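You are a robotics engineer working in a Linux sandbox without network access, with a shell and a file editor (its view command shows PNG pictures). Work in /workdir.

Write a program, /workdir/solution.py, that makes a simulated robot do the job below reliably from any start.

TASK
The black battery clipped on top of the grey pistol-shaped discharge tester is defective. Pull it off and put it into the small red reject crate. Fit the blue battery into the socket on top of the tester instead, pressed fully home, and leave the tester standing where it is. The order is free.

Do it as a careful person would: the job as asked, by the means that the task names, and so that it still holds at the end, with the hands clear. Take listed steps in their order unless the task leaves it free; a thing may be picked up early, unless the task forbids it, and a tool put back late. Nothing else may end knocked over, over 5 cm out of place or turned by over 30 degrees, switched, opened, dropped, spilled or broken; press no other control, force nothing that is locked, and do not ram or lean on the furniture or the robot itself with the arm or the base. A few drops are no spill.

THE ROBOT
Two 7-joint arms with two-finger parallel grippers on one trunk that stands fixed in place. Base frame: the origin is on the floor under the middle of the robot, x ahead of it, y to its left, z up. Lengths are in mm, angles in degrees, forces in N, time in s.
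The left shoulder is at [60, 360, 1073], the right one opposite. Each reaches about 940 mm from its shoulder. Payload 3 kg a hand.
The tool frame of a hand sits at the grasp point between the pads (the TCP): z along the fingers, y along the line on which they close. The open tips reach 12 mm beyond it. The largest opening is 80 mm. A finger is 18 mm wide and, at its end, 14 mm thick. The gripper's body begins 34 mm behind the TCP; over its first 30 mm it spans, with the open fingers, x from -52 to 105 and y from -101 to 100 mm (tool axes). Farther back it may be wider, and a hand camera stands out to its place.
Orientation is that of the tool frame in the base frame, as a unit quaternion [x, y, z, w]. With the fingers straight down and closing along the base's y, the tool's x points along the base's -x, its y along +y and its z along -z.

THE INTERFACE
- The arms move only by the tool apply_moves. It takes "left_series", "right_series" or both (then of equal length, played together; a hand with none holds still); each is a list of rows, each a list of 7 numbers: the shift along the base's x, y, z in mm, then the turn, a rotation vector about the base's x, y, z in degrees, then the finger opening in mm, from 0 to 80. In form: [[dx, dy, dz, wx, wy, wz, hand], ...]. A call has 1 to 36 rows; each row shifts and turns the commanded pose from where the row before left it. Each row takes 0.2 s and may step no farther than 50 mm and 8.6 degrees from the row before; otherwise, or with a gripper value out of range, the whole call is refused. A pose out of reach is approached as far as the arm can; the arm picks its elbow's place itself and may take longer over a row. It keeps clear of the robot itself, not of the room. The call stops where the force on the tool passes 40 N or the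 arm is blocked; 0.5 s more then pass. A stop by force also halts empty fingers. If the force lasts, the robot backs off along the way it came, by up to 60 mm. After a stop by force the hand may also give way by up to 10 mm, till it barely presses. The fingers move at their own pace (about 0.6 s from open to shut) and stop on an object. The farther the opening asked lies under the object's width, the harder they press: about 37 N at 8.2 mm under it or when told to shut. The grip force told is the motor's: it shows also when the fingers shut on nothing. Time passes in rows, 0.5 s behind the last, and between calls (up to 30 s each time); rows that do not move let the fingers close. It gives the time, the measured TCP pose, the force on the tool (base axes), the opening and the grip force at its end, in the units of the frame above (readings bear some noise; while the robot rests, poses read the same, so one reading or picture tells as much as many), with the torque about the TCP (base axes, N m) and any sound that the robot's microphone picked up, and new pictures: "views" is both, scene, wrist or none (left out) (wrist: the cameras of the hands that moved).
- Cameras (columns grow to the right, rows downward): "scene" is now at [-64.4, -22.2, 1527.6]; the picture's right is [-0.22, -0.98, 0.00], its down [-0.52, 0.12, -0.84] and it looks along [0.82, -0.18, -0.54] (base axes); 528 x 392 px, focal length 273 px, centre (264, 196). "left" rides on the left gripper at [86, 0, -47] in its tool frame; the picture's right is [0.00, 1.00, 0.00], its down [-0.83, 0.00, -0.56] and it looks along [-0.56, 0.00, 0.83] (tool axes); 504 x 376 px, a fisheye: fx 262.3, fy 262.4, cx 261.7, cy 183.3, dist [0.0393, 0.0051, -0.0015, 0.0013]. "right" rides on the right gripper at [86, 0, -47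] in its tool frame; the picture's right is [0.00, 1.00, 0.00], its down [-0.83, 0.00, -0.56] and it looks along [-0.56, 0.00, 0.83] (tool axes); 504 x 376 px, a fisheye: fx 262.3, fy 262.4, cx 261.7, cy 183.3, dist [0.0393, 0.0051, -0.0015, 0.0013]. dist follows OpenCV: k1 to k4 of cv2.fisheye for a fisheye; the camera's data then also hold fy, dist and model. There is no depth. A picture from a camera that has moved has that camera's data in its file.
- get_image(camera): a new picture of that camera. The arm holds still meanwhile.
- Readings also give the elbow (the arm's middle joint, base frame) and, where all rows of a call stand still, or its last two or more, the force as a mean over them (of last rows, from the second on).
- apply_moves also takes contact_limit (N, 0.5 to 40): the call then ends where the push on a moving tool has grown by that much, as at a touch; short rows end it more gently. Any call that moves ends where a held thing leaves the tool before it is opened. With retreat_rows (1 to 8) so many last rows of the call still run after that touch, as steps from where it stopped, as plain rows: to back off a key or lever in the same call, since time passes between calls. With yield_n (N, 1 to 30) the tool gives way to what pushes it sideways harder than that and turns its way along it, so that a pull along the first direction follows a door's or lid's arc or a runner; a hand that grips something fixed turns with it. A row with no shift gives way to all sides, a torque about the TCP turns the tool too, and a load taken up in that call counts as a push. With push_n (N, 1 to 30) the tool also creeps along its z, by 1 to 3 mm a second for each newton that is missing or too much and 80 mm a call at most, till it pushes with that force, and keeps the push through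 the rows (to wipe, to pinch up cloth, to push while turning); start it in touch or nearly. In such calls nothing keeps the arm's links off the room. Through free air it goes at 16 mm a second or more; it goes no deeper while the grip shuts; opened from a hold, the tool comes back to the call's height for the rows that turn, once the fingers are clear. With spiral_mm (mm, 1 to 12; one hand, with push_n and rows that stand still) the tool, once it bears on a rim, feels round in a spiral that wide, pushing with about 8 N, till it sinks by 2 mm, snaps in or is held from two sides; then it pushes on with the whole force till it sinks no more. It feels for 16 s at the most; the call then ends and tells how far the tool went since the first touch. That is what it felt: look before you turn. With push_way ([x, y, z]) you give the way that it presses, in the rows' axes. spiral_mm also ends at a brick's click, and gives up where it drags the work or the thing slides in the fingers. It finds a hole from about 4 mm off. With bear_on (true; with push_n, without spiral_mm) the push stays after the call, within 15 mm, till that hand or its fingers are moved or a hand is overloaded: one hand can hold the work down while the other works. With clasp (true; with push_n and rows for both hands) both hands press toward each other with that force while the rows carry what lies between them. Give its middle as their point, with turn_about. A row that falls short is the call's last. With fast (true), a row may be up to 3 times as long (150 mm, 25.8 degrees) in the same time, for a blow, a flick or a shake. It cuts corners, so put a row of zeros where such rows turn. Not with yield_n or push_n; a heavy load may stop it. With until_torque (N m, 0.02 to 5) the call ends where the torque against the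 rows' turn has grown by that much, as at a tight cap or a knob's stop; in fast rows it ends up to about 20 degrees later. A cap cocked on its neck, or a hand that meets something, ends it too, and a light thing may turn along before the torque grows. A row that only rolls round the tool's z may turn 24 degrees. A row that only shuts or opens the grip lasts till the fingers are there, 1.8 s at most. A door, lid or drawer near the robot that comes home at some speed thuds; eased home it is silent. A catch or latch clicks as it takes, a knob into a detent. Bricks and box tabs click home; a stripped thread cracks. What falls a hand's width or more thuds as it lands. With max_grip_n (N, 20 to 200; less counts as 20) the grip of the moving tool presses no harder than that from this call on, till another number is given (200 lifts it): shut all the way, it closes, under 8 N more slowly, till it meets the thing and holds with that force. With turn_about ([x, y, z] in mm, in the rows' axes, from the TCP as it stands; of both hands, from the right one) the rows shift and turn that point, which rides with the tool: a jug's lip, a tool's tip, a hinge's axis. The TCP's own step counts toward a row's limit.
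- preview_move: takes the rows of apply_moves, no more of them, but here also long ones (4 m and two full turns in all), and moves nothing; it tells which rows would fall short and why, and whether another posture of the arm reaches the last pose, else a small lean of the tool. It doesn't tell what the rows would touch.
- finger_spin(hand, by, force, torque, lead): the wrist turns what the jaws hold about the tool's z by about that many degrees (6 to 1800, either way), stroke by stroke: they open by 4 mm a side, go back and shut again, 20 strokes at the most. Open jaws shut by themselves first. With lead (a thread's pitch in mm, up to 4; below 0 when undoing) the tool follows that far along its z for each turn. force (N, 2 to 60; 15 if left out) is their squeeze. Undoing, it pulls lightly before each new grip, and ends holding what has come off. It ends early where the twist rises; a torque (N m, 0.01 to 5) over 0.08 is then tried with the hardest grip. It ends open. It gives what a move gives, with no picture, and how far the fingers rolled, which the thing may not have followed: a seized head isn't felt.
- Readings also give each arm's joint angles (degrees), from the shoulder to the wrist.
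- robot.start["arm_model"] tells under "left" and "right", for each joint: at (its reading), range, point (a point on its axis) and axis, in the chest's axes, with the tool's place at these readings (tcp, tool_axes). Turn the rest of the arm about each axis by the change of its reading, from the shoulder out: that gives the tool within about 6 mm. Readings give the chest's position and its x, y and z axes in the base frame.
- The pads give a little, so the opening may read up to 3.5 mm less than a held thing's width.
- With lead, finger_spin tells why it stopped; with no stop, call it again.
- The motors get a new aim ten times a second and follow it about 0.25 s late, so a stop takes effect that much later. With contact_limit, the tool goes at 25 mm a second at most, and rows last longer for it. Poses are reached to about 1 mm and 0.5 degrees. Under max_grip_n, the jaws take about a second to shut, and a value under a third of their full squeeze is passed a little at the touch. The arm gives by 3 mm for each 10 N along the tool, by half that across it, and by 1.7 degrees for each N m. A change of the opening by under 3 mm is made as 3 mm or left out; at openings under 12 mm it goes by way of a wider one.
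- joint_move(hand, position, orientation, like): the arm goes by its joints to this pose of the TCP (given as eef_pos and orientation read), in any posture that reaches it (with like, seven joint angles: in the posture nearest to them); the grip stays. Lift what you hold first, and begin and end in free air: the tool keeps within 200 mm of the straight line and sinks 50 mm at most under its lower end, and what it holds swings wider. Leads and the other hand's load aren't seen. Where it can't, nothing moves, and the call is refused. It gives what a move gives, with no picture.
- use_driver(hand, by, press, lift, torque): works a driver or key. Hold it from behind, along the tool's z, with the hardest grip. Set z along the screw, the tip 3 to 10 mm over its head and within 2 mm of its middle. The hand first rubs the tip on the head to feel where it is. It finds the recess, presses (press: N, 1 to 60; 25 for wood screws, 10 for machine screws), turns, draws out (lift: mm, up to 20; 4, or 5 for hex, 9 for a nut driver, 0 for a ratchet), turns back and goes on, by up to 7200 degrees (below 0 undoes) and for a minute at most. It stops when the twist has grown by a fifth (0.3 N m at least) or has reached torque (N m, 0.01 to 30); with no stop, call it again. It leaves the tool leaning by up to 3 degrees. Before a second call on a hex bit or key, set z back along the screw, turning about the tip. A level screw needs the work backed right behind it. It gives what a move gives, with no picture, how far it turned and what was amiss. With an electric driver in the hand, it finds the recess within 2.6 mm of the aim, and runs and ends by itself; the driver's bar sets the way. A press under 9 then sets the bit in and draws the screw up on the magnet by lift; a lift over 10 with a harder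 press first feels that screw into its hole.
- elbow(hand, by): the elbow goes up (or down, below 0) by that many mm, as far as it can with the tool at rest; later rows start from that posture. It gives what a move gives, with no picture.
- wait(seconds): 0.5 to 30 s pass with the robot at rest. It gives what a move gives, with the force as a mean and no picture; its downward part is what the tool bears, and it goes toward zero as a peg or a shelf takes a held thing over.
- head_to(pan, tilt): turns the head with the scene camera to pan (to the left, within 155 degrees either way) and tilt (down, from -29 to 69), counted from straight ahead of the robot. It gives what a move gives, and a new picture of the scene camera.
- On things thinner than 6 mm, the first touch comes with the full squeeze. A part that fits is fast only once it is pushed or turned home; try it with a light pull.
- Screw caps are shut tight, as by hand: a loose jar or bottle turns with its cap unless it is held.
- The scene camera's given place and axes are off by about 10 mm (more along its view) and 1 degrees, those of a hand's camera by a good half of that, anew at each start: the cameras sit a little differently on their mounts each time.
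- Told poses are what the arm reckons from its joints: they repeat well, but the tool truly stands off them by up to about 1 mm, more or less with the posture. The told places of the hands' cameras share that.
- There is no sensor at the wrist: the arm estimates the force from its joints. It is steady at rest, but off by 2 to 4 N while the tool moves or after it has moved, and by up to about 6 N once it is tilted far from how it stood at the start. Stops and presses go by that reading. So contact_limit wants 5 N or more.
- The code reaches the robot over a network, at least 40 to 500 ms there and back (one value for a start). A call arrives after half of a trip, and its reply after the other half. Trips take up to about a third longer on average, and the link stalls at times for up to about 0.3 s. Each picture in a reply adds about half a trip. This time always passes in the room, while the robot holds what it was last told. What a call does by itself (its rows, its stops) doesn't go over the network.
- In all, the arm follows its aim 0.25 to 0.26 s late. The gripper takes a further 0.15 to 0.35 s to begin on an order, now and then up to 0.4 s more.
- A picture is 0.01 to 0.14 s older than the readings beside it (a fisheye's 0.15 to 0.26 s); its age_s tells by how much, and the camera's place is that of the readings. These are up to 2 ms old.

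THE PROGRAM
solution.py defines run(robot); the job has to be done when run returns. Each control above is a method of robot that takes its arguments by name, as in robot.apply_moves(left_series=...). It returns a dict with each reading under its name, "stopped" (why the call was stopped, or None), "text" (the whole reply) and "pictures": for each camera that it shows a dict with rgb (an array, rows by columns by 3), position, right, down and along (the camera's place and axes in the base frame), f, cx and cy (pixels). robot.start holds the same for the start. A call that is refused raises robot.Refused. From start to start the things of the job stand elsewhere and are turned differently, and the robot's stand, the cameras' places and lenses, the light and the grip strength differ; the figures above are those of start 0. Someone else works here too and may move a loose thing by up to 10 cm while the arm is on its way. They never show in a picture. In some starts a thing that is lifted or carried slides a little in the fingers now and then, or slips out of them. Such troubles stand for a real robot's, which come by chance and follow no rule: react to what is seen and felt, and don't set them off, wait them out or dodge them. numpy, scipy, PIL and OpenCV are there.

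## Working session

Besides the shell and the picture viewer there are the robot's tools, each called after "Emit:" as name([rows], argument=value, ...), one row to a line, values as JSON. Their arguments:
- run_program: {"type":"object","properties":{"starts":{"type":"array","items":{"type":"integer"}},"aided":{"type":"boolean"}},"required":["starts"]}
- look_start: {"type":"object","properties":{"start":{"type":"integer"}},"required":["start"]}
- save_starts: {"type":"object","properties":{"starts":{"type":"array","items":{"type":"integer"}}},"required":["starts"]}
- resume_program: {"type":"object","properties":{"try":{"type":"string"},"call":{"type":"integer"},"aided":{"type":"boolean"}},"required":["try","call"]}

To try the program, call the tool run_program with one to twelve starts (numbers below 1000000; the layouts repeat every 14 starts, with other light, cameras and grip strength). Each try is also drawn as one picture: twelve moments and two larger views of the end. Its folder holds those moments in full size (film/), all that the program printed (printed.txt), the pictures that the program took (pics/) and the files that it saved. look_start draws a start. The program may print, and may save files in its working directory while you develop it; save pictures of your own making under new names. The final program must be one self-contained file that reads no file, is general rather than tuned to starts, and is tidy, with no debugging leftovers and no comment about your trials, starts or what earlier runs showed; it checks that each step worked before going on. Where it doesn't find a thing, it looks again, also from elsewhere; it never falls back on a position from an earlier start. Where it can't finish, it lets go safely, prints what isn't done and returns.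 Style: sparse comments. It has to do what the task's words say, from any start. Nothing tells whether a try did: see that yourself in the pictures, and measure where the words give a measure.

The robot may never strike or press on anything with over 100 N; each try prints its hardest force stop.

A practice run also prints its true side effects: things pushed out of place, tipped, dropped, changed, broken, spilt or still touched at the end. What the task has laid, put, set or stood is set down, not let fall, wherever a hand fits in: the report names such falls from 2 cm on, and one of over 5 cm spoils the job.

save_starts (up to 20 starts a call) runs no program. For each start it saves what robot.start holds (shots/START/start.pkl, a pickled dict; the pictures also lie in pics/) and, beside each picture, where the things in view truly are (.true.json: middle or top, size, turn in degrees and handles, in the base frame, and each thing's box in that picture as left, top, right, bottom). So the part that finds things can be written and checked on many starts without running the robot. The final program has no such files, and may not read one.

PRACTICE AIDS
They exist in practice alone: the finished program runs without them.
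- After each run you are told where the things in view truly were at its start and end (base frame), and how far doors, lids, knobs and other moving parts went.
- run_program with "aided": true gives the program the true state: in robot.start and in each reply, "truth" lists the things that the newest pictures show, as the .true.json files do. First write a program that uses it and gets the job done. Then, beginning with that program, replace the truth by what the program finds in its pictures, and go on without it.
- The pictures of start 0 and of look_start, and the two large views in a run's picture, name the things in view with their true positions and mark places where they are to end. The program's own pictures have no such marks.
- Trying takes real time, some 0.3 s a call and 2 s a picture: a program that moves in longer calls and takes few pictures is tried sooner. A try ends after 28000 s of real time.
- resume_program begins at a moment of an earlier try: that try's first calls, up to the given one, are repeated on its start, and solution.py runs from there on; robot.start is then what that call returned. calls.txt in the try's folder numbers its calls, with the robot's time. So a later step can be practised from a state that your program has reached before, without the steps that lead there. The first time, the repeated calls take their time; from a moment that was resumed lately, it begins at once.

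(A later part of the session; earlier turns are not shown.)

```bash
cd /workdir && cat parts/6_plan.py parts/7_look.py
```

```text
class Cell:
    """What is known of the bench, and plans that keep clear of it."""
    TILTS = (0, 10, -10, 20, -20, -30, 25, -38, 30, 35, 40)

    def __init__(self, arms):
        self.arms = arms
        self.old, self.new = Battery("black"), Battery("blue")
        self.housing = self.crate = self.edge = None
        self.fixtures = []
        self.lead = np.empty((0, 3))

    def seat(self):
        return Box(self.housing.top + UP * BATTERY[2] / 2, self.housing.heading, BATTERY)

    def goal(self, battery, size):
        if battery.blue:
            return self.seat()
        return Box([*self.crate.centre[:2], CRATE_FLOOR + size[2] / 2], self.crate.heading, size)

    def obstacles(self, besides=None):
        boxes = self.fixtures + (tester_parts(self.housing) if self.housing else [])
        others = [battery.box for battery in (self.old, self.new) if battery is not besides]
        return boxes + [box for box in [self.crate] + others if box]

    def room(self, arm, poses, besides=None, opening=80.0, touching=None, load=None):
        """Spare reach and clearance at each pose; the fingers may meet the box named touching."""
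        spare, centres, radii = arm.solve(poses)
        tips = finger_spheres(opening)
        if load:
            tips = np.vstack([finger_spheres(load.width), load.spheres()])
        tip_centres = poses[:, None, :3] + np.einsum("nij,kj->nki", tool_axes(poses), tips[:, :3])
        clear = (centres[..., 2] - BENCH - radii).min(axis=1)
        for box in self.obstacles(besides):
            clear = np.minimum(clear, (box.distance(centres) - radii).min(axis=1))
            if box is not touching:
                clear = np.minimum(clear, (box.distance(tip_centres) - tips[:, 3]).min(axis=1))
        return spare, clear

    def support(self, box):
        """The housing or the crate if the box lies on it."""
        if self.housing and box.centre[2] > HOUSING_TOP:
            return self.housing
        if self.crate and self.crate.distance(box.centre, 2) < 0:
            return self.crate
        return None

    def strain(self, arm, pose, battery, box, margin):
        """How tight it is to work on a box at this pose; None if it cannot be done."""
        spare, clear = self.room(arm, np.array([pose, hover(pose, 20), hover(pose)]), battery,
                                 box.size[1] + 22, self.support(box))
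        if spare.min() < 4 + margin or clear.min() < 2 + margin / 2:
            return None
        turn = abs(pose[3] - arm.bearing(pose))
        return max(0, 25 - spare.min()) + max(0, 15 - clear.min()) + turn / 15

    @staticmethod
    def grasp_pose(arm, box, heading, tilt, shift):
        point = box.top + (tip_height(tilt) - GRIP_DEPTH) * UP + shift * yaw_axes(heading)[:, 0]
        return arm.pose(point, heading, tilt)

    def grasps(self, arm, battery, box, margin):
        """The best (cost, pose) for each (tilt, shift along the battery) that works."""
        found = {}
        if np.linalg.norm(box.centre - arm.shoulder) > 960:
            return found
        for tilt in self.TILTS:
            for shift in {0, -12 * int(np.sign(tilt))}:
                options = []
                for heading in (box.heading, box.heading + 180):
                    pose = self.grasp_pose(arm, box, heading, tilt, shift)
                    strain = self.strain(arm, pose, battery, box, margin)
                    if strain is not None:
                        options.append((strain + abs(tilt) / 3 + abs(shift) / 2, pose))
                if options:
                    found[tilt, shift] = min(options, key=first)
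        return found

    def all_grasps(self, battery, box, margin=5.0, arms=None):
        return {arm: self.grasps(arm, battery, box, margin) for arm in arms or self.arms}

    @staticmethod
    def link(takes, leaves):
        """The cheapest (cost, arm, pose) to take a battery so that it can be left at the other place."""
        options = [(cost + later + 4 * abs(tilt - next_tilt), arm, pose)
                   for arm in takes for (tilt, shift), (cost, pose) in takes[arm].items()
                   for (next_tilt, next_shift), (later, _) in leaves[arm].items()
                   if shift == next_shift and abs(tilt - next_tilt) <= 15]
        return min(options, key=first, default=None)

    def free_spots(self, battery, start, goal):
        """Free places on the bench, those on the way from start to goal first."""
        spots = np.array(list(itertools.product(np.arange(self.edge + 110, 800, 35), np.arange(-280, 400, 35),
                                                [BENCH])))
        space = np.min([box.distance(spots, 2) for box in self.obstacles(battery)], axis=0)
        if len(self.lead):
            space = np.minimum(space, np.linalg.norm(spots[:, None] - self.lead, axis=2).min(axis=1) + 20)
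        far = np.max([np.linalg.norm((spots - arm.shoulder)[:, :2], axis=1) for arm in self.arms], axis=0)
        way = sum(np.linalg.norm((spots - end)[:, :2], axis=1) for end in (start, goal))
        cost = way + 3 * np.maximum(0, 140 - space) + 3 * np.maximum(0, far - 740)
        return [spots[i] for i in np.argsort(cost) if space[i] > 75]

    def plan_leg(self, battery, box, margin=5.0, arms=None):
        """(arm, grasp, stopover or None) for the next carry toward the goal; None if there is none."""
        goal = self.goal(battery, box.size)
        takes, leaves = self.all_grasps(battery, box, margin, arms), self.all_grasps(battery, goal, margin)
        if not any(takes.values()):
            return None
        if not any(leaves.values()):
            raise Setback(f"the place for the {battery.name} battery is out of reach")
        direct = self.link(takes, leaves)
        options = [(*direct, None)] if direct else []
        if not direct or direct[0] > 90:
            for tried, spot in enumerate(self.free_spots(battery, box.centre, goal.centre)[:40:2]):
                if tried > 1 and options:
                    break
                for heading in (0, 45, 90, 135):
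                    stop = Box(spot + UP * box.size[2] / 2, heading, box.size)
                    there = self.all_grasps(battery, stop, 10.0)
                    out, on = self.link(takes, there), self.link(there, leaves)
                    if out and on:
                        options.append((out[0] + on[0] + 80 + 5 * tried, *out[1:], stop))
        return min(options, key=first)[1:] if options else None

    def plan_slide(self, battery):
        """(arm, touch pose, end pose) to slide a battery to where it can be gripped."""
        box, touches = battery.box, []
        for arm, tilt, turn, inset in itertools.product(self.arms, (0, 20, 30, -35, -46),
                                                        (0, 10, -10, 30, -30, 60, -60, 90, -90), (0, 8, 15)):
            bearing = arm.bearing(box.centre)
            point = box.top + tip_height(tilt) * UP - inset * yaw_axes(bearing)[:, 0]
            pose = arm.pose(point, bearing + turn + 180 * (tilt < 0), tilt)
            strain = self.strain(arm, pose, battery, box, 3.0)
            if strain is not None:
                touches.append((strain + abs(tilt) / 5 + inset / 2, arm, pose))
        for _, arm, pose in sorted(touches, key=first)[:4]:
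            for length, turn in itertools.product((90, 130, 170), (0, 30, -30, 60, -60, 90, -90, 135, -135, 180)):
                shift = -length * yaw_axes(arm.bearing(box.centre) + turn)[:, 0]
                way = line(pose, make_pose(pose[:3] + shift, pose[3], max(pose[4], -30)))
                spare, clear = self.room(arm, way, battery, 0.0)
                space = np.min([other.distance(np.linspace(box.centre, box.centre + shift, 9), 2)
                                for other in self.obstacles(battery)], axis=0)
                end = box.moved(*shift[:2])
                if (spare.min() > 4 and clear.min() > 3 and space.min() >= min(55, space[0]) and space[-1] > 70
                        and end.centre[0] > self.edge + 70 and self.plan_leg(battery, end, 16.0)):
                    return arm, pose, way[-1]
        return None

    def plan_upend(self, battery):
        """(arm, grasp, place, tip) to stand a battery that lies on its back on one end."""
        box, options = battery.box, []
        spots = self.free_spots(battery, box.centre, box.centre)[:40:3]
        for arm, heading, tilt in itertools.product(self.arms, (box.heading, box.heading + 180), (-38, -30, 25, 20)):
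            tip = -90 * np.sign(tilt)
            grasp = self.grasp_pose(arm, box, heading, tilt, tip / 4)
            strain = self.strain(arm, grasp, battery, box, 2.0)
            if strain is None:
                continue
            load = Load(battery, grasp, None, tip)
            for (rank, spot), turn in itertools.product(enumerate(spots), range(0, 360, 30)):
                pose = load.hand_pose(arm, spot, arm.bearing(spot) + turn, tilt + 0.9 * tip)
                place = Box(spot + UP * BATTERY[0] / 2, pose[3], BATTERY[::-1])
                later = self.strain(arm, pose, battery, place, 8.0)
                if later is not None:
                    options.append((strain + later + 3 * rank, arm, grasp, place, tip))
        return min(options, key=first)[1:] if options else None

    def plan_topple(self, battery):
        """(arm, start pose, end pose) to push a standing battery over with the fingertips."""
        box, options = battery.box, []
        thin = box.axes[:, np.argmin(box.size[:2])]
        ways = [way for way in (thin, -thin) if battery.fall_toward is None or way @ battery.fall_toward > 0]
        for arm, way, turn, tilt in itertools.product(self.arms, ways, (0, 90, 180, 270), (0, 20, 35, -20, -40)):
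            point = box.top + (tip_height(tilt) - 13) * UP
            ends = np.array([arm.pose(point, box.heading + turn, tilt)] * 2)
            ends[:, :3] += np.outer((-42, box.size[2] / 4), way)
            spare, clear = self.room(arm, np.vstack([ends, hover(ends[0]), hover(ends[1])]), battery, 0.0)
            space = min(other.distance(box.centre + 50 * way, 2) for other in self.obstacles(battery))
            if spare.min() > 6 and clear.min() > 6:
                options.append((abs(tilt) / 3 + abs(ends[0, 3] - arm.aim[3]) / 10 - min(space, 70), arm, *ends))
        return min(options, key=first)[1:] if options else None

    def plan_release(self, arm, place):
        """The pose that sets the held battery down on a place."""
        load, options = arm.load, []
        slack = 24 if place.size[2] < place.size[0] else 9
        for extra, heading in itertools.product(range(-slack, slack + 1, 3), (place.heading, place.heading + 180)):
            pose = load.hand_pose(arm, place.centre - UP * place.size[2] / 2, heading, load.tilt + extra)
            strain = self.strain(arm, pose, load.battery, place, 0.0)
            if strain is not None:
                options.append((strain + 4 * abs(extra) + abs(pose[3] - arm.aim[3]) / 10, pose))
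        if not options:
            raise Setback(f"the {load.battery.name} battery cannot be set down as it is held")
        return min(options, key=first)[1]

    def plan_stopover(self, arm):
        """A free place nearby for the held battery."""
        for spot in self.free_spots(arm.load.battery, arm.aim[:3], arm.aim[:3])[arm.load.setbacks::5]:
            place = Box(spot + UP * arm.load.size[2] / 2, arm.aim[3], arm.load.size)
            with contextlib.suppress(Setback):
                self.plan_release(arm, place)
                return place
        return None

    def view_poses(self, arm, point, like):
        """(cost, pose) for poses from which the hand's camera sees a point from above."""
        sights = [(18, 250), (22, 225), (18, 300)]
        if not arm.load:
            sights = [(24, 160), (36, 160), (24, 200), (48, 190), (36, 250), (48, 250), (48, 320)]
        poses, costs = [], []
        for turn, tilt, (rank, (angle, far)) in itertools.product(range(-160, 181, 20), {like[4], -35, -18, 0, 15, 30},
                                                                  enumerate(sights)):
            tool = tool_axes(make_pose(point, like[3] + turn, tilt))
            ray = np.array([-np.sin(np.radians(angle)), 0, np.cos(np.radians(angle))])
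            poses.append(arm.pose(point - tool @ (CAMERA + far * ray), like[3] + turn, tilt))
            costs.append(abs(tilt - like[4]) / 3 + 3 * rank + max(0, abs(angle + tilt) - 30))
        spare, clear = self.room(arm, np.array(poses), load=arm.load)
        costs = costs + np.maximum(0, 50 - clear) / 2 + np.maximum(0, 25 - spare) / 2
        return [(costs[i], poses[i]) for i in np.flatnonzero((spare > 8) & (clear > 20) & (costs < 70))]

    def plan_view(self, arm, point, like):
        options = [(cost + abs(pose[3] - like[3]) / 4, pose) for cost, pose in self.view_poses(arm, point, like)]
        if not options:
            raise Setback("there is no room to look from")
        return min(options, key=first)[1]

    def plan_orbit(self, arm, point, like):
        """Three poses to see a point from, turned well apart; the last is much like the given one."""
        chosen = [self.plan_view(arm, point, like)]
        options = self.view_poses(arm, point + 25 * UP, make_pose(point, like[3]))
        for _ in range(2):
            chosen.append(min(((cost + abs(pose[3] - chosen[-1][3]) / 10
                                - min(80, *(abs(wrap(pose[3] - other[3])) for other in chosen)), pose)
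                               for cost, pose in options), key=first, default=(0, chosen[0]))[1])
        return chosen[::-1]

    def plan_path(self, arm, goal):
        """Corners of a clear way; a load stays low and over the bench where it can."""
        start, load = arm.aim, arm.load
        spare, clear = self.room(arm, np.array([start, goal]), opening=arm.gap, load=load)
        need_spare = min(4, spare.min() - 1)
        floor = min(start[2], goal[2], BENCH + 70) - 1

        def cost(a, b):
            poses = line(a, b, 15.0)
            reach, room = self.room(arm, poses, opening=arm.gap, load=load)
            need = np.min([end_room - 1 + np.linalg.norm(poses[:, :3] - end[:3], axis=1) / 8
                           for end, end_room in zip((start, goal), clear)], axis=0)
            if reach.min() < need_spare or np.any(room < np.minimum(need, 25)) or poses[:, 2].min() < floor:
                return np.inf
            weight = 1 + np.maximum(0, 50 - room) / 25
            if load:
                weight += (poses[:, 2] - BENCH) / 200 + 10 * (poses[:, 0] < self.edge + 70)
                weight += 4 * np.any([box.distance(poses[:, :3], 2) < 60 for box in self.obstacles()], axis=0)
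            return weight.mean() * (np.linalg.norm(b[:3] - a[:3]) + 20)

        best = (cost(start, goal), [goal])
        if np.isfinite(best[0]) and (not load or np.linalg.norm(goal[:3] - start[:3]) < 60):
            return best[1]
        dice = np.random.default_rng(0)
        vias = start + dice.uniform(-0.3, 1.3, (400, 1)).clip(0, 1) * (goal - start)
        vias[:, :2] += dice.normal(size=(400, 2)) * dice.uniform(20, 170, (400, 1))
        vias[:, 2] = dice.uniform(min(start[2], goal[2]), max(start[2], goal[2], HOUSING_TOP + 150) + 20, 400)
        vias[:, 4] *= dice.uniform(0, 1.6, 400).clip(0, 1)
        spare_there, clear_there = self.room(arm, vias, opening=arm.gap, load=load)
        vias = vias[(spare_there > 8) & (clear_there > 25) & (vias[:, 0] > arm.home[0] - 30)][:120]
        out, on = np.array([(cost(start, via), cost(via, goal)) for via in vias]).reshape(-1, 2).T
        best = min([best] + [(a + b, [via, goal]) for a, b, via in zip(out, on, vias)], key=first)
        bound = out[:, None] + on + (2 if load else 1) * np.linalg.norm(vias[:, None, :3] - vias[:, :3], axis=2)
        for i, j in zip(*np.unravel_index(np.argsort(bound, axis=None)[:150], bound.shape)):
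            if bound[i, j] < best[0]:
                best = min(best, (out[i] + cost(vias[i], vias[j]) + on[j], [vias[i], vias[j], goal]), key=first)
        if not np.isfinite(best[0]):
            raise Setback(f"there is no clear way for the {arm.name} hand")
        return best[1]



class Scout(Cell):
    """Moves the hands about and keeps the picture of the bench up to date."""
    LOOKOUTS = ((470, 170, 1300), (600, 60, 1330), (560, 250, 1400))

    def __init__(self, robot):
        self.robot, self.sounds = robot, []
        super().__init__([Arm(robot, name, self.sounds) for name in ("left", "right")])
        self.overview = Overview([View(picture) for picture in robot.start["pictures"].values()])

    def clip_shut(self):
        heard = " ".join(self.sounds)
        return heard.rfind("snap") >= heard.rfind("pop")

    def clipped(self, battery):
        return self.clip_shut() and battery.box.centre[2] > HOUSING_TOP

    def travel(self, arm, pose):
        for other in self.arms:
            if other is not arm:
                self.park(other)
        for corner in self.plan_path(arm, pose):
            arm.arrive(corner, 25.0 if arm.load else 35.0)

    def park(self, arm):
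        if np.abs(arm.aim - arm.home).max() > 5:
            for corner in self.plan_path(arm, arm.home):
                arm.arrive(corner, 35.0)

    def glance(self, point):
        """Look at a point from above with the hand that is best placed."""
        options = [(cost + np.linalg.norm(pose - arm.aim) / 12 - 15 * arm.mount.any(), arm, pose) for arm in self.arms
                   for cost, pose in self.view_poses(arm, point, make_pose(point, arm.aim[3]))]
        if not options:
            return None
        _, arm, pose = min(options, key=first)
        self.travel(arm, pose)
        return arm.look()

    def overviews(self):
        """Wide views of the bench: the last ones, new ones, then from other places."""
        if self.overview:
            yield self.overview
        for lookout in (None, *self.LOOKOUTS):
            if lookout and any(arm.load for arm in self.arms):
                return
            views = []
            for arm in self.arms:
                if lookout:
                    self.travel(arm, make_pose(np.multiply(lookout, [1, arm.side, 1]), 0.0))
                views.append(arm.look())
            self.overview = Overview(views + [View(self.robot.get_image(camera="scene")["pictures"]["scene"])])
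            yield self.overview

    def find_bench(self):
        for overview in self.overviews():
            self.edge = overview.edge()
            if self.edge:
                self.fixtures, self.lead = overview.stand(self.edge), overview.lead()
                return
        raise Setback("the bench is not to be seen")

    def find_tester(self):
        for overview in self.overviews():
            for x, y, _ in overview.testers():
                guess = Box([x, y, HOUSING_TOP - HOUSING[2] / 2], 0, HOUSING)
                view = self.glance(guess.top + BATTERY[2] * UP)
                if view and self.see_tester(view, guess):
                    return
        raise Setback("the tester is not to be seen")

    def find_crate(self):
        for overview in self.overviews():
            for point in overview.spots(redness, BENCH + CRATE[2] / 2, 30)[:2]:
                views = sorted(overview.views, key=lambda view: view.blur_at(point))
                if any(self.see_crate(view, Box(point, 0, CRATE)) for view in views):
                    return
        raise Setback("the red crate is not to be seen")

    def hiding_places(self, battery):
        if battery.lost_at is not None:
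            if battery.lost_at[2] > HOUSING_TOP and self.housing.distance(battery.lost_at, 2) < 70:
                yield self.housing.top
            yield np.array([*battery.lost_at[:2], BENCH])
        for overview in self.overviews():
            spots = overview.spots(blueness if battery.blue else darkness, BENCH + 15, 12, not battery.blue)
            blinds = [] if battery.blue else tester_parts(self.housing)[-1:] + self.fixtures
            yield from [spot - 15 * UP for spot in spots
                        if spot[0] > self.edge and all(box.distance(spot, 2) > 15 for box in blinds)][:2]
            yield from (self.housing.top, np.array([*self.crate.centre[:2], BENCH]))

    def find_battery(self, battery):
        for ground in self.hiding_places(battery):
            view = self.glance(ground + 60 * UP)
            if view and self.see_battery(view, battery, ground):
                return
        raise Setback(f"the {battery.name} battery is not to be seen")

    def see_tester(self, view, guess):
        if self.clip_shut():
            battery = self.new if self.old.done else self.old
            box = battery.box = read_label(view, guess.top + BATTERY[2] * UP, battery.blue)[0]
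        else:
            box = next((box for share, box in Edges(view, guess.top, 220).search(guess, 10.0) if share > 0.55), None)
            box = box and max((box, box.moved(0, 0, 180)),
                              key=lambda way: darkness(top_face(view, tester_parts(way)[1])).mean())
        self.housing = box and Box([*box.centre[:2], guess.centre[2]], box.heading, HOUSING)
        return bool(box)

    def check_tester(self, view):
        """Follow a nudge of the tester; its long sides tell more than its rounded ends."""
        share, box = Edges(view, self.housing.top, 130).settle(self.housing, 10.0)
        along, aside, _ = self.housing.local(box.centre)
        if share > 0.5:
            self.housing = Box(self.housing.world([along * (abs(along) > 5), aside, 0]), box.heading, HOUSING)
        elif not self.see_tester(view, self.housing):
            raise Setback("the tester is not where it was")

    def see_crate(self, view, guess):
        found = [box for share, box in Edges(view, guess.top, 200, redness).search(guess, 4.0) if share > 0.55]
        if found:
            self.crate = found[0]
        return bool(found)

    def see_battery(self, view, battery, ground):
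        """Place a battery that lies near a point of the bench or of the tester's top."""
        if self.support(Box(ground + UP, 0, BATTERY)) is self.crate:
            ground = np.array([*ground[:2], CRATE_FLOOR])
        box, pixels = read_label(view, ground + BATTERY[2] * UP, battery.blue)
        box = box or battery_by_outline(view, ground, battery.blue)
        battery.box, battery.view, battery.pixels, battery.level = box, view, pixels, True
        if not box:
            return False
        battery.label_up = pixels is not None or box.size[2] == BATTERY[2] and top_face(view, box)[:, 0].std() > 11
        if pixels is not None:
            free, lean = label_in_space(view, box, pixels)
            if lean > 7 or abs(free.centre[2] - box.centre[2]) > 20:
                battery.box, battery.level = free, False
            elif self.clipped(battery):
                self.housing = Box([*box.centre[:2], self.housing.centre[2]],
                                   self.housing.heading + wrap(box.heading - self.housing.heading, 180), HOUSING)
        return True

    def see_again(self, view, battery):
        x, y, z = battery.lost_at = battery.box.centre
        if not self.see_battery(view, battery, np.array([x, y, HOUSING_TOP if z > HOUSING_TOP else BENCH])):
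            raise Setback(f"the {battery.name} battery is not where it should be")

    def examine(self, arm, battery, like):
        self.travel(arm, self.plan_view(arm, battery.box.top, like))
        self.see_again(arm.look(), battery)

    def calibrate(self, arm, battery, like):
        """Learn how the hand's camera sits by seeing a label from three sides."""
        sightings = []
        for pose in self.plan_orbit(arm, battery.box.top, like):
            self.travel(arm, pose)
            self.see_again(arm.look(), battery)
            if battery.pixels is not None:
                sightings.append((battery.view.picture, battery.pixels))
        if len(sightings) > 1:
            error = mount_error(battery.box, sightings)
            if error is None:
                raise Setback(f"the {battery.name} battery moved while it was measured")
            arm.mount = error
            self.see_again(View(battery.view.picture, error), battery)
```

```bash
cd /workdir && cat parts/8_job.py; cat dev_tail.py sub.py ld.py t_tu.py ev.sh last.py
```

```text
class Job(Scout):
    PECKS = sorted(itertools.product((0, 2.5, -2.5, 5, -5), (0, 2.5, -2.5)), key=lambda at: np.hypot(at[0], 1.5 * at[1]))

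    def __init__(self, robot):
        super().__init__(robot)
        self.confirmed = False

    def close_on(self, arm, battery):
        arm.grip(0)
        if abs(arm.gap - battery.box.size[1]) > 6:
            raise Setback(f"the fingers missed the {battery.name} battery")

    def pry(self, arm, battery):
        """Lever the battery out of its clip over one fingertip, so that the tester stays put."""
        if not arm.touch_down(20):
            raise Setback("the fingers missed the tester")
        self.close_on(arm, battery)
        level = arm.aim
        for roll in range(1, 11):
            if not self.clip_shut():
                break
            arm.follow(np.linspace(arm.aim, level + [0, 0, 0, 0, 0, roll], 3)[1:])
        arm.go(shifted(level, UP))
        arm.grip(BATTERY[1] + 8)
        if self.clip_shut():
            raise Setback("the black battery did not come out of its clip")

    def pick(self, arm, battery, grasp, stopover, tip=0.0):
        clipped, before = self.clipped(battery), battery.box
        self.travel(arm, hover(grasp, 55))
        if grasp[4] <= 25:
            self.see_again(arm.look(), battery)
            shift, turn = battery.box.centre - before.centre, wrap(battery.box.heading - before.heading, 180)
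            if np.linalg.norm(shift) > 6 or abs(turn) > 5:
                raise Setback(f"the {battery.name} battery has been moved")
            grasp = grasp + [*shift, turn, 0, 0]
        arm.grip(battery.box.size[1] + (10 if clipped else 18))
        if arm.feel_to(grasp):
            raise Setback(f"the fingers met something beside the {battery.name} battery")
        arm.arrive(grasp, tolerance=0.8)
        if clipped:
            self.pry(arm, battery)
            arm.arrive(grasp, 5.0)
        unladen = arm.lift
        self.close_on(arm, battery)
        held = arm.at
        arm.go(shifted(arm.aim, 7 * UP), 3.0)
        if arm.lift < unladen - 9:
            arm.go(held, 3.0)
            raise Setback(f"the {battery.name} battery is caught on something")
        arm.load, battery.box = Load(battery, held, stopover, tip), None

    def topple(self, arm, battery, start, end):
        self.travel(arm, hover(start))
        arm.grip(0)
        if arm.feel_to(start):
            raise Setback(f"the fingers met something beside the {battery.name} battery")
        arm.feel_to(end)
        battery.lost_at, battery.box, battery.fall_toward = battery.box.centre + (end - start)[:3] / 2, None, None
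        self.withdraw(arm)

    def slide(self, arm, battery, touch, end):
        """Draw a battery nearer with the fingertips on its top."""
        self.travel(arm, hover(touch, 25))
        arm.grip(10)
        if not (arm.feel_to(hover(touch, 0)) or arm.touch_down(14)):
            raise Setback(f"the fingers missed the {battery.name} battery")
        arm.go(arm.aim + end - touch, 6.0, push_n=8, push_way=[0, 0, -1])
        arm.press(3)
        battery.box = battery.box.moved(*(end - touch)[:2])
        self.withdraw(arm)

    @staticmethod
    def withdraw(arm):
        arm.arrive(hover(arm.at), 10.0)
        arm.grip(80)

    def let_go(self, arm, place):
        """Open, draw back and look at how the battery lies."""
        battery, pose = arm.load.battery, arm.aim
        arm.load, battery.box = None, place
        arm.grip(place.size[1] + 16)
        self.withdraw(arm)
        self.examine(arm, battery, pose)

    def carry(self, arm, pose):
        if self.room(arm, arm.aim[None], load=arm.load)[1][0] < 12 or arm.aim[2] < BENCH + 45:
            arm.arrive(hover(arm.aim, 20), 8.0)
        self.travel(arm, pose)

    def set_aside(self, arm, place):
        pose = self.plan_release(arm, place)
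        self.carry(arm, hover(pose, 35))
        if arm.feel_to(shifted(pose, 12 * UP)) and arm.at[2] > pose[2] + 20:
            self.crate = None
            raise Setback("something is in the way on the bench")
        arm.touch_down(24)
        if place.size[2] > arm.load.size[2]:
            arm.load.battery.fall_toward = tool_axes(pose) @ arm.load.axes[:, 2]
        self.let_go(arm, place)

    def reject(self, arm):
        place = self.goal(self.old, arm.load.size)
        self.carry(arm, self.plan_view(arm, self.crate.top, self.plan_release(arm, place)))
        if not self.see_crate(arm.look(), self.crate):
            self.crate = None
            raise Setback("the crate is not where it was")
        place = self.goal(self.old, arm.load.size)
        pose = self.plan_release(arm, place)
        self.travel(arm, hover(pose))
        for aside in (0, 2, -2):
            arm.arrive(shifted(pose, place.axes @ [0, aside, 34]), 8.0, 0.8)
            arm.touch_down(42)
            if arm.at[2] < pose[2] + 10:
                break
        if arm.at[2] > pose[2] + 19:
            arm.go(hover(pose), 8.0)
            raise Setback("the black battery does not go into the crate")
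        # The crate is hardly wider than the fingers, which open fully only above its rim.
        for _ in range(3):
            down = shifted(arm.at, 0.7 * UP)
            depth = self.crate.top[2] - down[2] + tip_height(pose[4])
            if depth > 2:
                arm.go(down)
                arm.loosen()
            arm.go(shifted(down, max(depth + 2, 0) * UP), 3.0)
            arm.grip(place.size[1] + 16)
            if arm.gap > place.size[1] + 12:
                break
            arm.feel_to(down, 2.0)
            arm.grip(0)
        self.let_go(arm, place)

    def fit(self, arm):
        pose = self.plan_release(arm, self.seat())
        if np.abs(pose - arm.aim).max() > 30:
            self.carry(arm, self.plan_view(arm, self.housing.top, pose))
            self.check_tester(arm.look())
            pose, pecks = self.plan_release(arm, self.seat()), self.PECKS[:3]
            self.travel(arm, hover(pose, 25))
        else:
            pecks = self.PECKS
        height = 10
        for along, aside in pecks:
            above = shifted(pose, self.housing.axes @ [along, aside, height])
            if not arm.feel_to(above):
                arm.arrive(above, tolerance=0.7)
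                if not arm.touch_down(height + 12):
                    raise Setback("the battery did not meet the tester")
            arm.press(30)
            arm.press(3)
            if self.clip_shut():
                break
            height = arm.at[2] + 4 - pose[2]
            arm.arrive(shifted(arm.at, 4 * UP), 3.0)
        self.let_go(arm, self.seat())

    def plan_action(self, battery, margin, arms=None):
        """(action, arm, first pose, more arguments) for what the battery needs next."""
        if battery.blue and battery.box.size[2] > BATTERY[2]:
            action, plan = self.topple, self.plan_topple(battery)
        elif battery.blue and not battery.label_up:
            action, plan = self.pick, self.plan_upend(battery)
        else:
            action, plan = self.pick, self.plan_leg(battery, battery.box, margin, arms)
            if arms and not plan:
                return self.plan_action(battery, margin)
        if not plan:
            action, plan = self.slide, self.plan_slide(battery)
        if not plan:
            battery.lost_at, battery.box = battery.box.centre, None
            raise Setback(f"the {battery.name} battery is out of reach")
        return action, *plan

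    def fetch(self, battery):
        _, arm, pose, *_ = self.plan_action(battery, 5.0)
        if battery.label_up and battery.level and not arm.mount.any():
            self.calibrate(arm, battery, pose)
        else:
            self.examine(arm, battery, pose)
        if self.support(battery.box) is self.housing and not self.clip_shut():
            self.check_tester(battery.view)
        action, chosen, *plan = self.plan_action(battery, 2.0, [arm])
        if chosen is arm:
            action(arm, battery, *plan)

    def deliver(self, arm):
        if arm.load.stopover:
            self.set_aside(arm, arm.load.stopover)
        elif arm.load.battery.blue:
            self.fit(arm)
        else:
            self.reject(arm)

    def in_place(self, battery):
        if battery.blue:
            return self.clipped(battery) and battery.level
        if self.support(battery.box) is not self.crate:
            return False
        self.see_crate(battery.view, self.crate)
        corners = battery.box.world(np.array([[1, 1, 0], [1, -1, 0], [-1, 1, 0], [-1, -1, 0]]) * battery.box.size / 2)
        return battery.level and self.crate.distance(corners, 2).max() < 2

    def confirm(self):
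        """With the hands clear, see that both batteries are still in their places."""
        for arm in self.arms:
            self.park(arm)
        self.overview = None
        self.find_crate()
        views = self.overview.views
        inside = Box(self.crate.centre, self.crate.heading, [100, 60, CRATE[2]])
        if not any(np.mean(darkness(top_face(view, inside)) > 0) > 0.2 for view in views):
            self.old.done, self.old.box = False, None
        if not any(blueness(top_face(view, self.seat())).mean() > 0.3 for view in views):
            self.new.done, self.new.box = False, None
        self.confirmed = self.old.done and self.new.done

    def step(self):
        battery = self.new if self.old.done else self.old
        holder = next((arm for arm in self.arms if arm.load), None)
        if not self.edge:
            self.find_bench()
        elif not self.housing:
            self.find_tester()
        elif not self.crate:
            self.find_crate()
        elif holder:
            self.deliver(holder)
        elif not self.old.box:
            self.find_battery(self.old)
        elif not self.new.box:
            self.find_battery(self.new)
        elif battery.done:
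            self.confirm()
        else:
            battery.done = self.in_place(battery)
            if not battery.done:
                self.fetch(battery)

    def recover(self):
        self.overview = None
        for arm in self.arms:
            if arm.load:
                arm.load.setbacks += 1
                if arm.load.setbacks > 1 or arm.load.stopover:
                    arm.load.stopover = self.plan_stopover(arm)
            elif arm.opening < 80:
                arm.grip(min(80, max(arm.gap + 8, arm.opening)))
                if self.room(arm, arm.aim[None])[1][0] < 25 or arm.aim[2] < BENCH + 100:
                    arm.feel_to(hover(arm.aim) * [1, 1, 1, 1, 1, 0])
                arm.grip(80)

    def attempt(self, action, *arguments):
        try:
            action(*arguments)
        except (Setback, self.robot.Refused) as setback:
            print(f"Setback: {setback}.")
            return False
        return True

    def work(self):
        setbacks = 0
        for _ in range(70):
            if self.confirmed or setbacks > 12:
                break
            if not self.attempt(self.step):
                setbacks += 1
                self.attempt(self.recover)
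        for arm in self.arms:
            if arm.load:
                self.attempt(arm.touch_down, arm.aim[2] - BENCH)
                arm.load = None
        self.attempt(self.recover)
        for arm in self.arms:
            self.attempt(self.park, arm)
        if not self.old.done:
            print("Not done: the black battery is not in the reject crate.")
        if not self.new.done:
            print("Not done: the blue battery is not pressed home on the tester.")


def run(robot):
    Job(robot).work()


# ---------------------------------------------------------------- development harness
import pickle, time, traceback, functools
np.set_printoptions(suppress=True, linewidth=200, precision=1)
TRUE = {}
LOG = open('log.txt', 'w')
def log(*a):
    print(*a, file=LOG); LOG.flush()
class Spy:
    def __init__(s, r):
        s._r = r; s.start = r.start; s.Refused = r.Refused; s.n = 0; s.clock = 0; s.note(r.start)
    def note(s, o):
        s.clock = o.get('clock', s.clock)
        tr = o.get('truth')
        if tr:
            th = tr['things'] if isinstance(tr, dict) else tr
            bats = [t for t in th if t['name'] == 'battery pack']
            if bats: TRUE['bats'] = bats
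            for t in th: TRUE[t['name']] = t
    def __getattr__(s, name):
        f = getattr(s._r, name)
        def call(**k):
            o = f(**k); s.n += 1; s.note(o)
            if name == 'get_image':
                pickle.dump(dict(pic=o['pictures'][k['camera']], truth=dict(TRUE), mounts={a.name: a.mount for a in JOB.arms}, at={a.name: a.at for a in JOB.arms}, cam=k['camera'], stack=list(STACK)), open(f'p{s.n:03d}.pkl', 'wb'))
                log(f'      #{s.n} image', k['camera'])
            elif name == 'apply_moves':
                h = 'left' if 'left_series' in k else 'right'
                odd = [l[:200] for l in o['text'].split('\n') if not l.startswith(('left_', 'right_', 'chest', 'head', 'clock', 'left joints', 'right joints', 'stop', 'truth'))]
                log(f'      #{s.n} t{s.clock} {h[0]} n{len(k[h+"_series"])}', np.array(o[h + '_eef_pos']), 'F', np.array(o[h + '_wrist_force']), 'g', o[h + '_finger_gap'], *[f'{a}={b}' for a, b in k.items() if 'series' not in a and a != 'push_way'], (o['stopped'] or '')[:70], *odd)
            return o
        return call
STACK = []
def show(a):
    if isinstance(a, (Arm, Battery)): return a.name
    if isinstance(a, Box): return f'Box({a.centre} {a.heading:.1f})'
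    if isinstance(a, np.ndarray): return str(a.round())
    if isinstance(a, (tuple, list)): return '(' + ' '.join(show(b) for b in a) + ')'
    return '' if isinstance(a, (View, dict)) else str(a)
def traced(cls, name, after=None):
    if not hasattr(cls, name): return
    f = getattr(cls, name)
    def g(self, *a, **k):
        if not after: log(' ' * len(STACK) + name, *[show(x) for x in a])
        STACK.append(name); t = time.process_time()
        try: r = f(self, *a, **k)
        finally: STACK.pop()
        if after: log(' ' * len(STACK) + name, after(self, r, *a), f'{time.process_time() - t:.1f}s')
        return r
    setattr(cls, name, g)
def err(box, centre, heading):
    return f'ERR {(box.centre - centre) @ box.axes} {wrap(box.heading - heading, 180):.1f}'
def bat_err(box):
    if not box: return 'None'
    if 'bats' not in TRUE: return show(box)
    t = min(TRUE['bats'], key=lambda t: np.linalg.norm(box.centre - t['centre']))
    return show(box) + ' ' + err(box, t['centre'], t['yaw'] - 90) + f" tilt {t['tilt']}"
def gun_err(box):
    t = TRUE.get('contact discharge gun')
    if not t or not box: return show(box)
    a = np.radians(t['yaw'])
    return show(box) + ' ' + err(box, np.array(t['centre']) + [-46.5 * np.sin(a), 46.5 * np.cos(a), 82.5], t['yaw'] - 90)
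def load_err(l, r, view, pose):
    tool = tool_axes(pose); ax = tool @ l.axes
    return f'{r} {l.centre} level {l.level_tilt():.1f} ' + bat_err(Box(pose[:3] + tool @ l.centre, np.degrees(np.arctan2(ax[1, 0], ax[0, 0])), BATTERY))
for _n in 'fetch examine calibrate slide pick pry reject fit set_aside let_go park glance recover find_battery find_crate find_tester press_home look_around topple confirm'.split(): traced(Job, _n)
traced(Job, 'see_battery', lambda j, r, v, b, *a: b.name + ' ' + bat_err(b.box) + ('' if b.level and b.label_up else f' NOTLEVEL up={b.label_up} {b.box and b.box.size}'))
traced(Job, 'check_tester', lambda j, r, *a: gun_err(j.housing))
traced(Job, 'see_tester', lambda j, r, *a: gun_err(j.housing))
traced(Job, 'see_crate', lambda j, r, *a: show(j.crate) + (' ' + err(j.crate, TRUE['reject dish']['centre'], TRUE['reject dish']['yaw']) if 'reject dish' in TRUE and j.crate else ''))
traced(Job, 'plan_path', lambda j, r, *a: show(r))
_rl = read_label
def read_label(view, *a):
    box, px = _rl(view, *a)
    if box:
        b, lean = label_in_space(view, box, px); log('      free', b.centre - box.centre, round(lean, 1))
    return box, px
_me = mount_error
def mount_error(*a):
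    r = _me(*a); log('   MOUNT', None if r is None else np.round(r * [1, 1, 1, 1, 1, 1, 100], 2).tolist()); return r
_si = Setback.__init__
def _sb(self, *a):
    _si(self, *a); log('SETBACK', *a, STACK)
Setback.__init__ = _sb
def run(robot):
    global JOB
    spy = Spy(robot); JOB = Job(spy)
    try: JOB.work()
    except Exception: log('CRASH', traceback.format_exc()); print('CRASH', traceback.format_exc()[-200:])
    log('END', JOB.old.done, JOB.new.done, JOB.confirmed, 'clock', spy.clock, 'calls', spy.n)
    print('END', JOB.old.done, JOB.new.done)
def sub(p,a,b):
    import glob
    if len(p)==1: p=glob.glob(f'/workdir/parts/{p}_*.py')[0]
    s=open(p).read(); assert s.count(a)==1,(p,a,s.count(a)); open(p,'w').write(s.replace(a,b))
def between(p,a,b,new):
    import glob
    if len(p)==1: p=glob.glob(f'/workdir/parts/{p}_*.py')[0]
    s=open(p).read(); assert s.count(a)==1,(p,a,s.count(a)); i=s.index(a); j=s.index(b,i+1) if b else len(s)
    open(p,'w').write(s[:i]+new+s[j:])
import glob,time,pickle,sys,os
for _f in sorted(glob.glob('/workdir/parts/[1-9]*.py')): exec(compile(open(_f).read(),_f,'exec'))
from lay import layout
from geo import load,gam
from mont import mont
np.set_printoptions(suppress=True,linewidth=200,precision=2)
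def start(s): return pickle.load(open(f'/workdir/shots/{s}/start.pkl','rb'))
from ld import *
def P(r,n):
    d=pickle.load(open(f'runs/{r}/p{n:03d}.pkl','rb')); return View(d['pic'],d['mounts'].get(d['cam'],np.zeros(7))),d['truth']
if __name__=='__main__':
  for r,n,g in [('015_start7',49,[749,114,800]),('015_start7',53,[781,186,800]),('015_start7',82,[831,350,800]),('015_start7',85,[831,350,800]),('015_start7',88,[831,350,800]),('015_start7',46,[740,36,1050]),('015_start1',69,[834,-121,800])]:
    v,T=P(r,n); g=np.array(g,float); out=[]
    for size in (BATTERY, BATTERY[[0, 2, 1]], BATTERY[[1, 2, 0]]):
        guess = Box(g + UP * size[2] / 2, 0, size)
        for sh,b in Edges(v, guess.top, 150).search(guess, 4.0)[:2]:
            p=Patch(v,b.top,b.axes,b.size[:2]/2-6,2.); out.append(f'{sh:.2f} {b.centre[:2].round()} v{p.rgb.max(-1).mean():.0f} s{p.rgb[...,0].std():.0f}')
    print(n,' | '.join(out))
  v,T=P('015_start7',85)
  for b in label_candidates(v,np.array([831,350,826.]),150,False):
    for w in (b,b.moved(0,0,180)):
        s,px=match_label(v,w.top,w.axes); print(b.centre,s, px is not None and np.abs(label_pixels(v,place_label(v,w,px))-px).max())
#!/bin/bash
# compact event list of a run
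grep -E "SETBACK|CRASH|heard|NOTLEVEL|None|MOUNT|^ *(fetch|pick|slide|reject|fit|set_aside|find_|recover|END|topple|confirm)|check_tester|see_crate|out of reach|blocked|passed|left the tool" runs/$1/log.txt | sed -E 's/ +/ /g; s/F \[[^]]*\]//' | cut -c1-${2:-130}
import sys,glob,pickle,cv2
from mont import mont
ims=[]
for a in sys.argv[1:]:
    r,*ks=a.split(':'); fs=sorted(glob.glob(f'runs/*{r}/p[0-9]*.pkl'))
    for k in ks or ['-1']:
        f=fs[int(k)] if k[0]=='-' else [x for x in fs if x.endswith(f'p{int(k):03d}.pkl')][0]
        im=pickle.load(open(f,'rb'))['pic']['rgb'][...,::-1].copy(); cv2.putText(im,f[5:-4],(3,12),0,0.45,(0,255,255),1); ims.append(im)
mont(ims,'tmp/m.png',min(3,len(ims)))
```

```bash
cd /workdir && grep -nE "stop|passed|force" runs/016_start5/log.txt | head; ./ev.sh 016_start5; ./ev.sh 016_start13 | head -40; grep -n -B3 -A6 "#77 image" runs/016_start13/log.txt
```

```text
62:      #25 t51.6 l n17 [ 685.2 -216.1 1064.6] F [-1.3 -0.1  1.2] g 60.1 contact_limit=7 stopped in row 15 (left hand): the force on the tool changed by as muc
88:      #45 t94.0 l n11 [545.6 347.8 829.1] F [ 0.6  0.8 -1.9] g 49.8 contact_limit=7 stopped in row 8 (left hand): the force on the tool changed by as much
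94:      #51 t104.0 l n1 [544.9 347.5 829.4] F [ 0.2  0.2 -0.3] g 52.7 stopped in row 1 (left hand): the force on the tool passed its limit a
96:      #53 t107.0 l n1 [544.5 347.7 829.6] F [ 0.6 -0.1 -1.2] g 50.4 stopped in row 1 (left hand): the force on the tool passed its limit a
153:      #86 t164.1 l n19 [ 686.  -215.5 1075.9] F [-0.7  1.3 -0.4] g 49.8 contact_limit=7 stopped in row 10 (left hand): the force on the tool changed by as muc
find_tester
find_crate
 see_crate Box([554.9 339.8 815. ] -17.0) ERR [12.8 -4.6 0. ] -1.0 0.5s
find_battery blue
fetch black
 MOUNT [8.91, -7.73, 9.59, -0.13, 0.43, 0.05, 0.26]
 pick left black [ 685. -216. 1075. -67. 30. 0.] None
 #29 t57.8 l n2 [ 685.5 -216.2 1066.5]  g 50.2 heard: pop
reject left
 see_crate Box([545.1 347.6 815. ] -17.2) ERR [ 1.1 -0.1 0. ] -1.2 0.5s
 #51 t104.0 l n1 [544.9 347.5 829.4]  g 52.7 stopped in row 1 (left hand): the force on the tool passed its limit a
 #53 t107.0 l n1 [544.5 347.7 829.6]  g 50.4 stopped in row 1 (left hand): the force on the tool passed its limit a
see_crate Box([544. 347.7 815. ] -17.6) ERR [ 0.1 -0.3 0. ] -1.6 0.5s
fetch blue
 pick left blue [840. 230. 825. -8. 25. 0.] None
fit left
 check_tester Box([ 686.1 -216. 1007.5] 112.7) ERR [-1. 1.3 0. ] -1.3 0.0s
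 #87 t166.2 l n6 [ 685.9 -214.8 1074.2]  g 49.8 push_n=30 heard: snap
confirm
 find_crate
 see_crate Box([544. 347.7 815. ] -17.6) ERR [ 0.1 -0.3 0. ] -1.6 0.5s
 see_crate Box([544. 347.7 815. ] -17.6) ERR [ 0.1 -0.3 0. ] -1.6 0.5s
 see_crate Box([574. 360.7 815. ] -17.2) ERR [24.9 21. 0. ] -1.2 0.5s
recover
END True True True clock 186.1 calls 101
find_tester
find_crate
 see_crate Box([668.8 438.8 815. ] -72.2) ERR [ 1.5 -9.1 0. ] -0.2 0.5s
find_battery blue
fetch black
 MOUNT [2.19, 3.98, -0.67, -0.42, 0.12, 0.07, 0.06]
 pick left black [ 691. -148. 1074. -51. 20. 0.] None
 #35 t67.3 l n2 [ 691.6 -147.8 1066.5]  g 49.9 heard: pop
reject left
 see_crate Box([677.3 440.6 815. ] -72.2) ERR [ 2.3 -0.4 0. ] -0.2 0.5s
see_crate Box([676.3 442.5 815. ] -72.3) ERR [ 0.3 -0.8 0. ] -0.3 0.5s
fetch blue
 see_battery blue None 1.2s
SETBACK the blue battery is not where it should be ['fetch', 'calibrate']
recover
find_battery blue
fetch blue
 see_battery blue None 1.1s
SETBACK the blue battery is not where it should be ['fetch', 'calibrate']
recover
find_battery blue
fetch blue
 see_battery blue None 1.1s
SETBACK the blue battery is not where it should be ['fetch', 'calibrate']
recover
find_battery blue
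fetch blue
 see_battery blue None 1.1s
SETBACK the blue battery is not where it should be ['fetch', 'calibrate']
recover
find_battery blue
fetch blue
 see_battery blue None 1.1s
SETBACK the blue battery is not where it should be ['fetch', 'calibrate']
recover
find_battery blue
fetch blue
 see_battery blue None 1.1s
SETBACK the blue battery is not where it should be ['fetch', 'calibrate']
recover
139-  plan_path ([526. 228. 925.  31.   0.   0.]) 0.0s
140-      #75 t146.5 r n12 [525.3 227.2 925.7] F [-1.2 -0.8  0.4] g 80.0 
141-      #76 t147.5 r n1 [525.5 227.1 925.5] F [-0.6 -0.4 -0.5] g 80.0 
142:      #77 image right
143-  see_battery blue None 1.2s
144-SETBACK the blue battery is not where it should be ['fetch', 'calibrate']
145-recover
146-find_battery blue
147- glance [511. 222. 860.]
148-  park left
```

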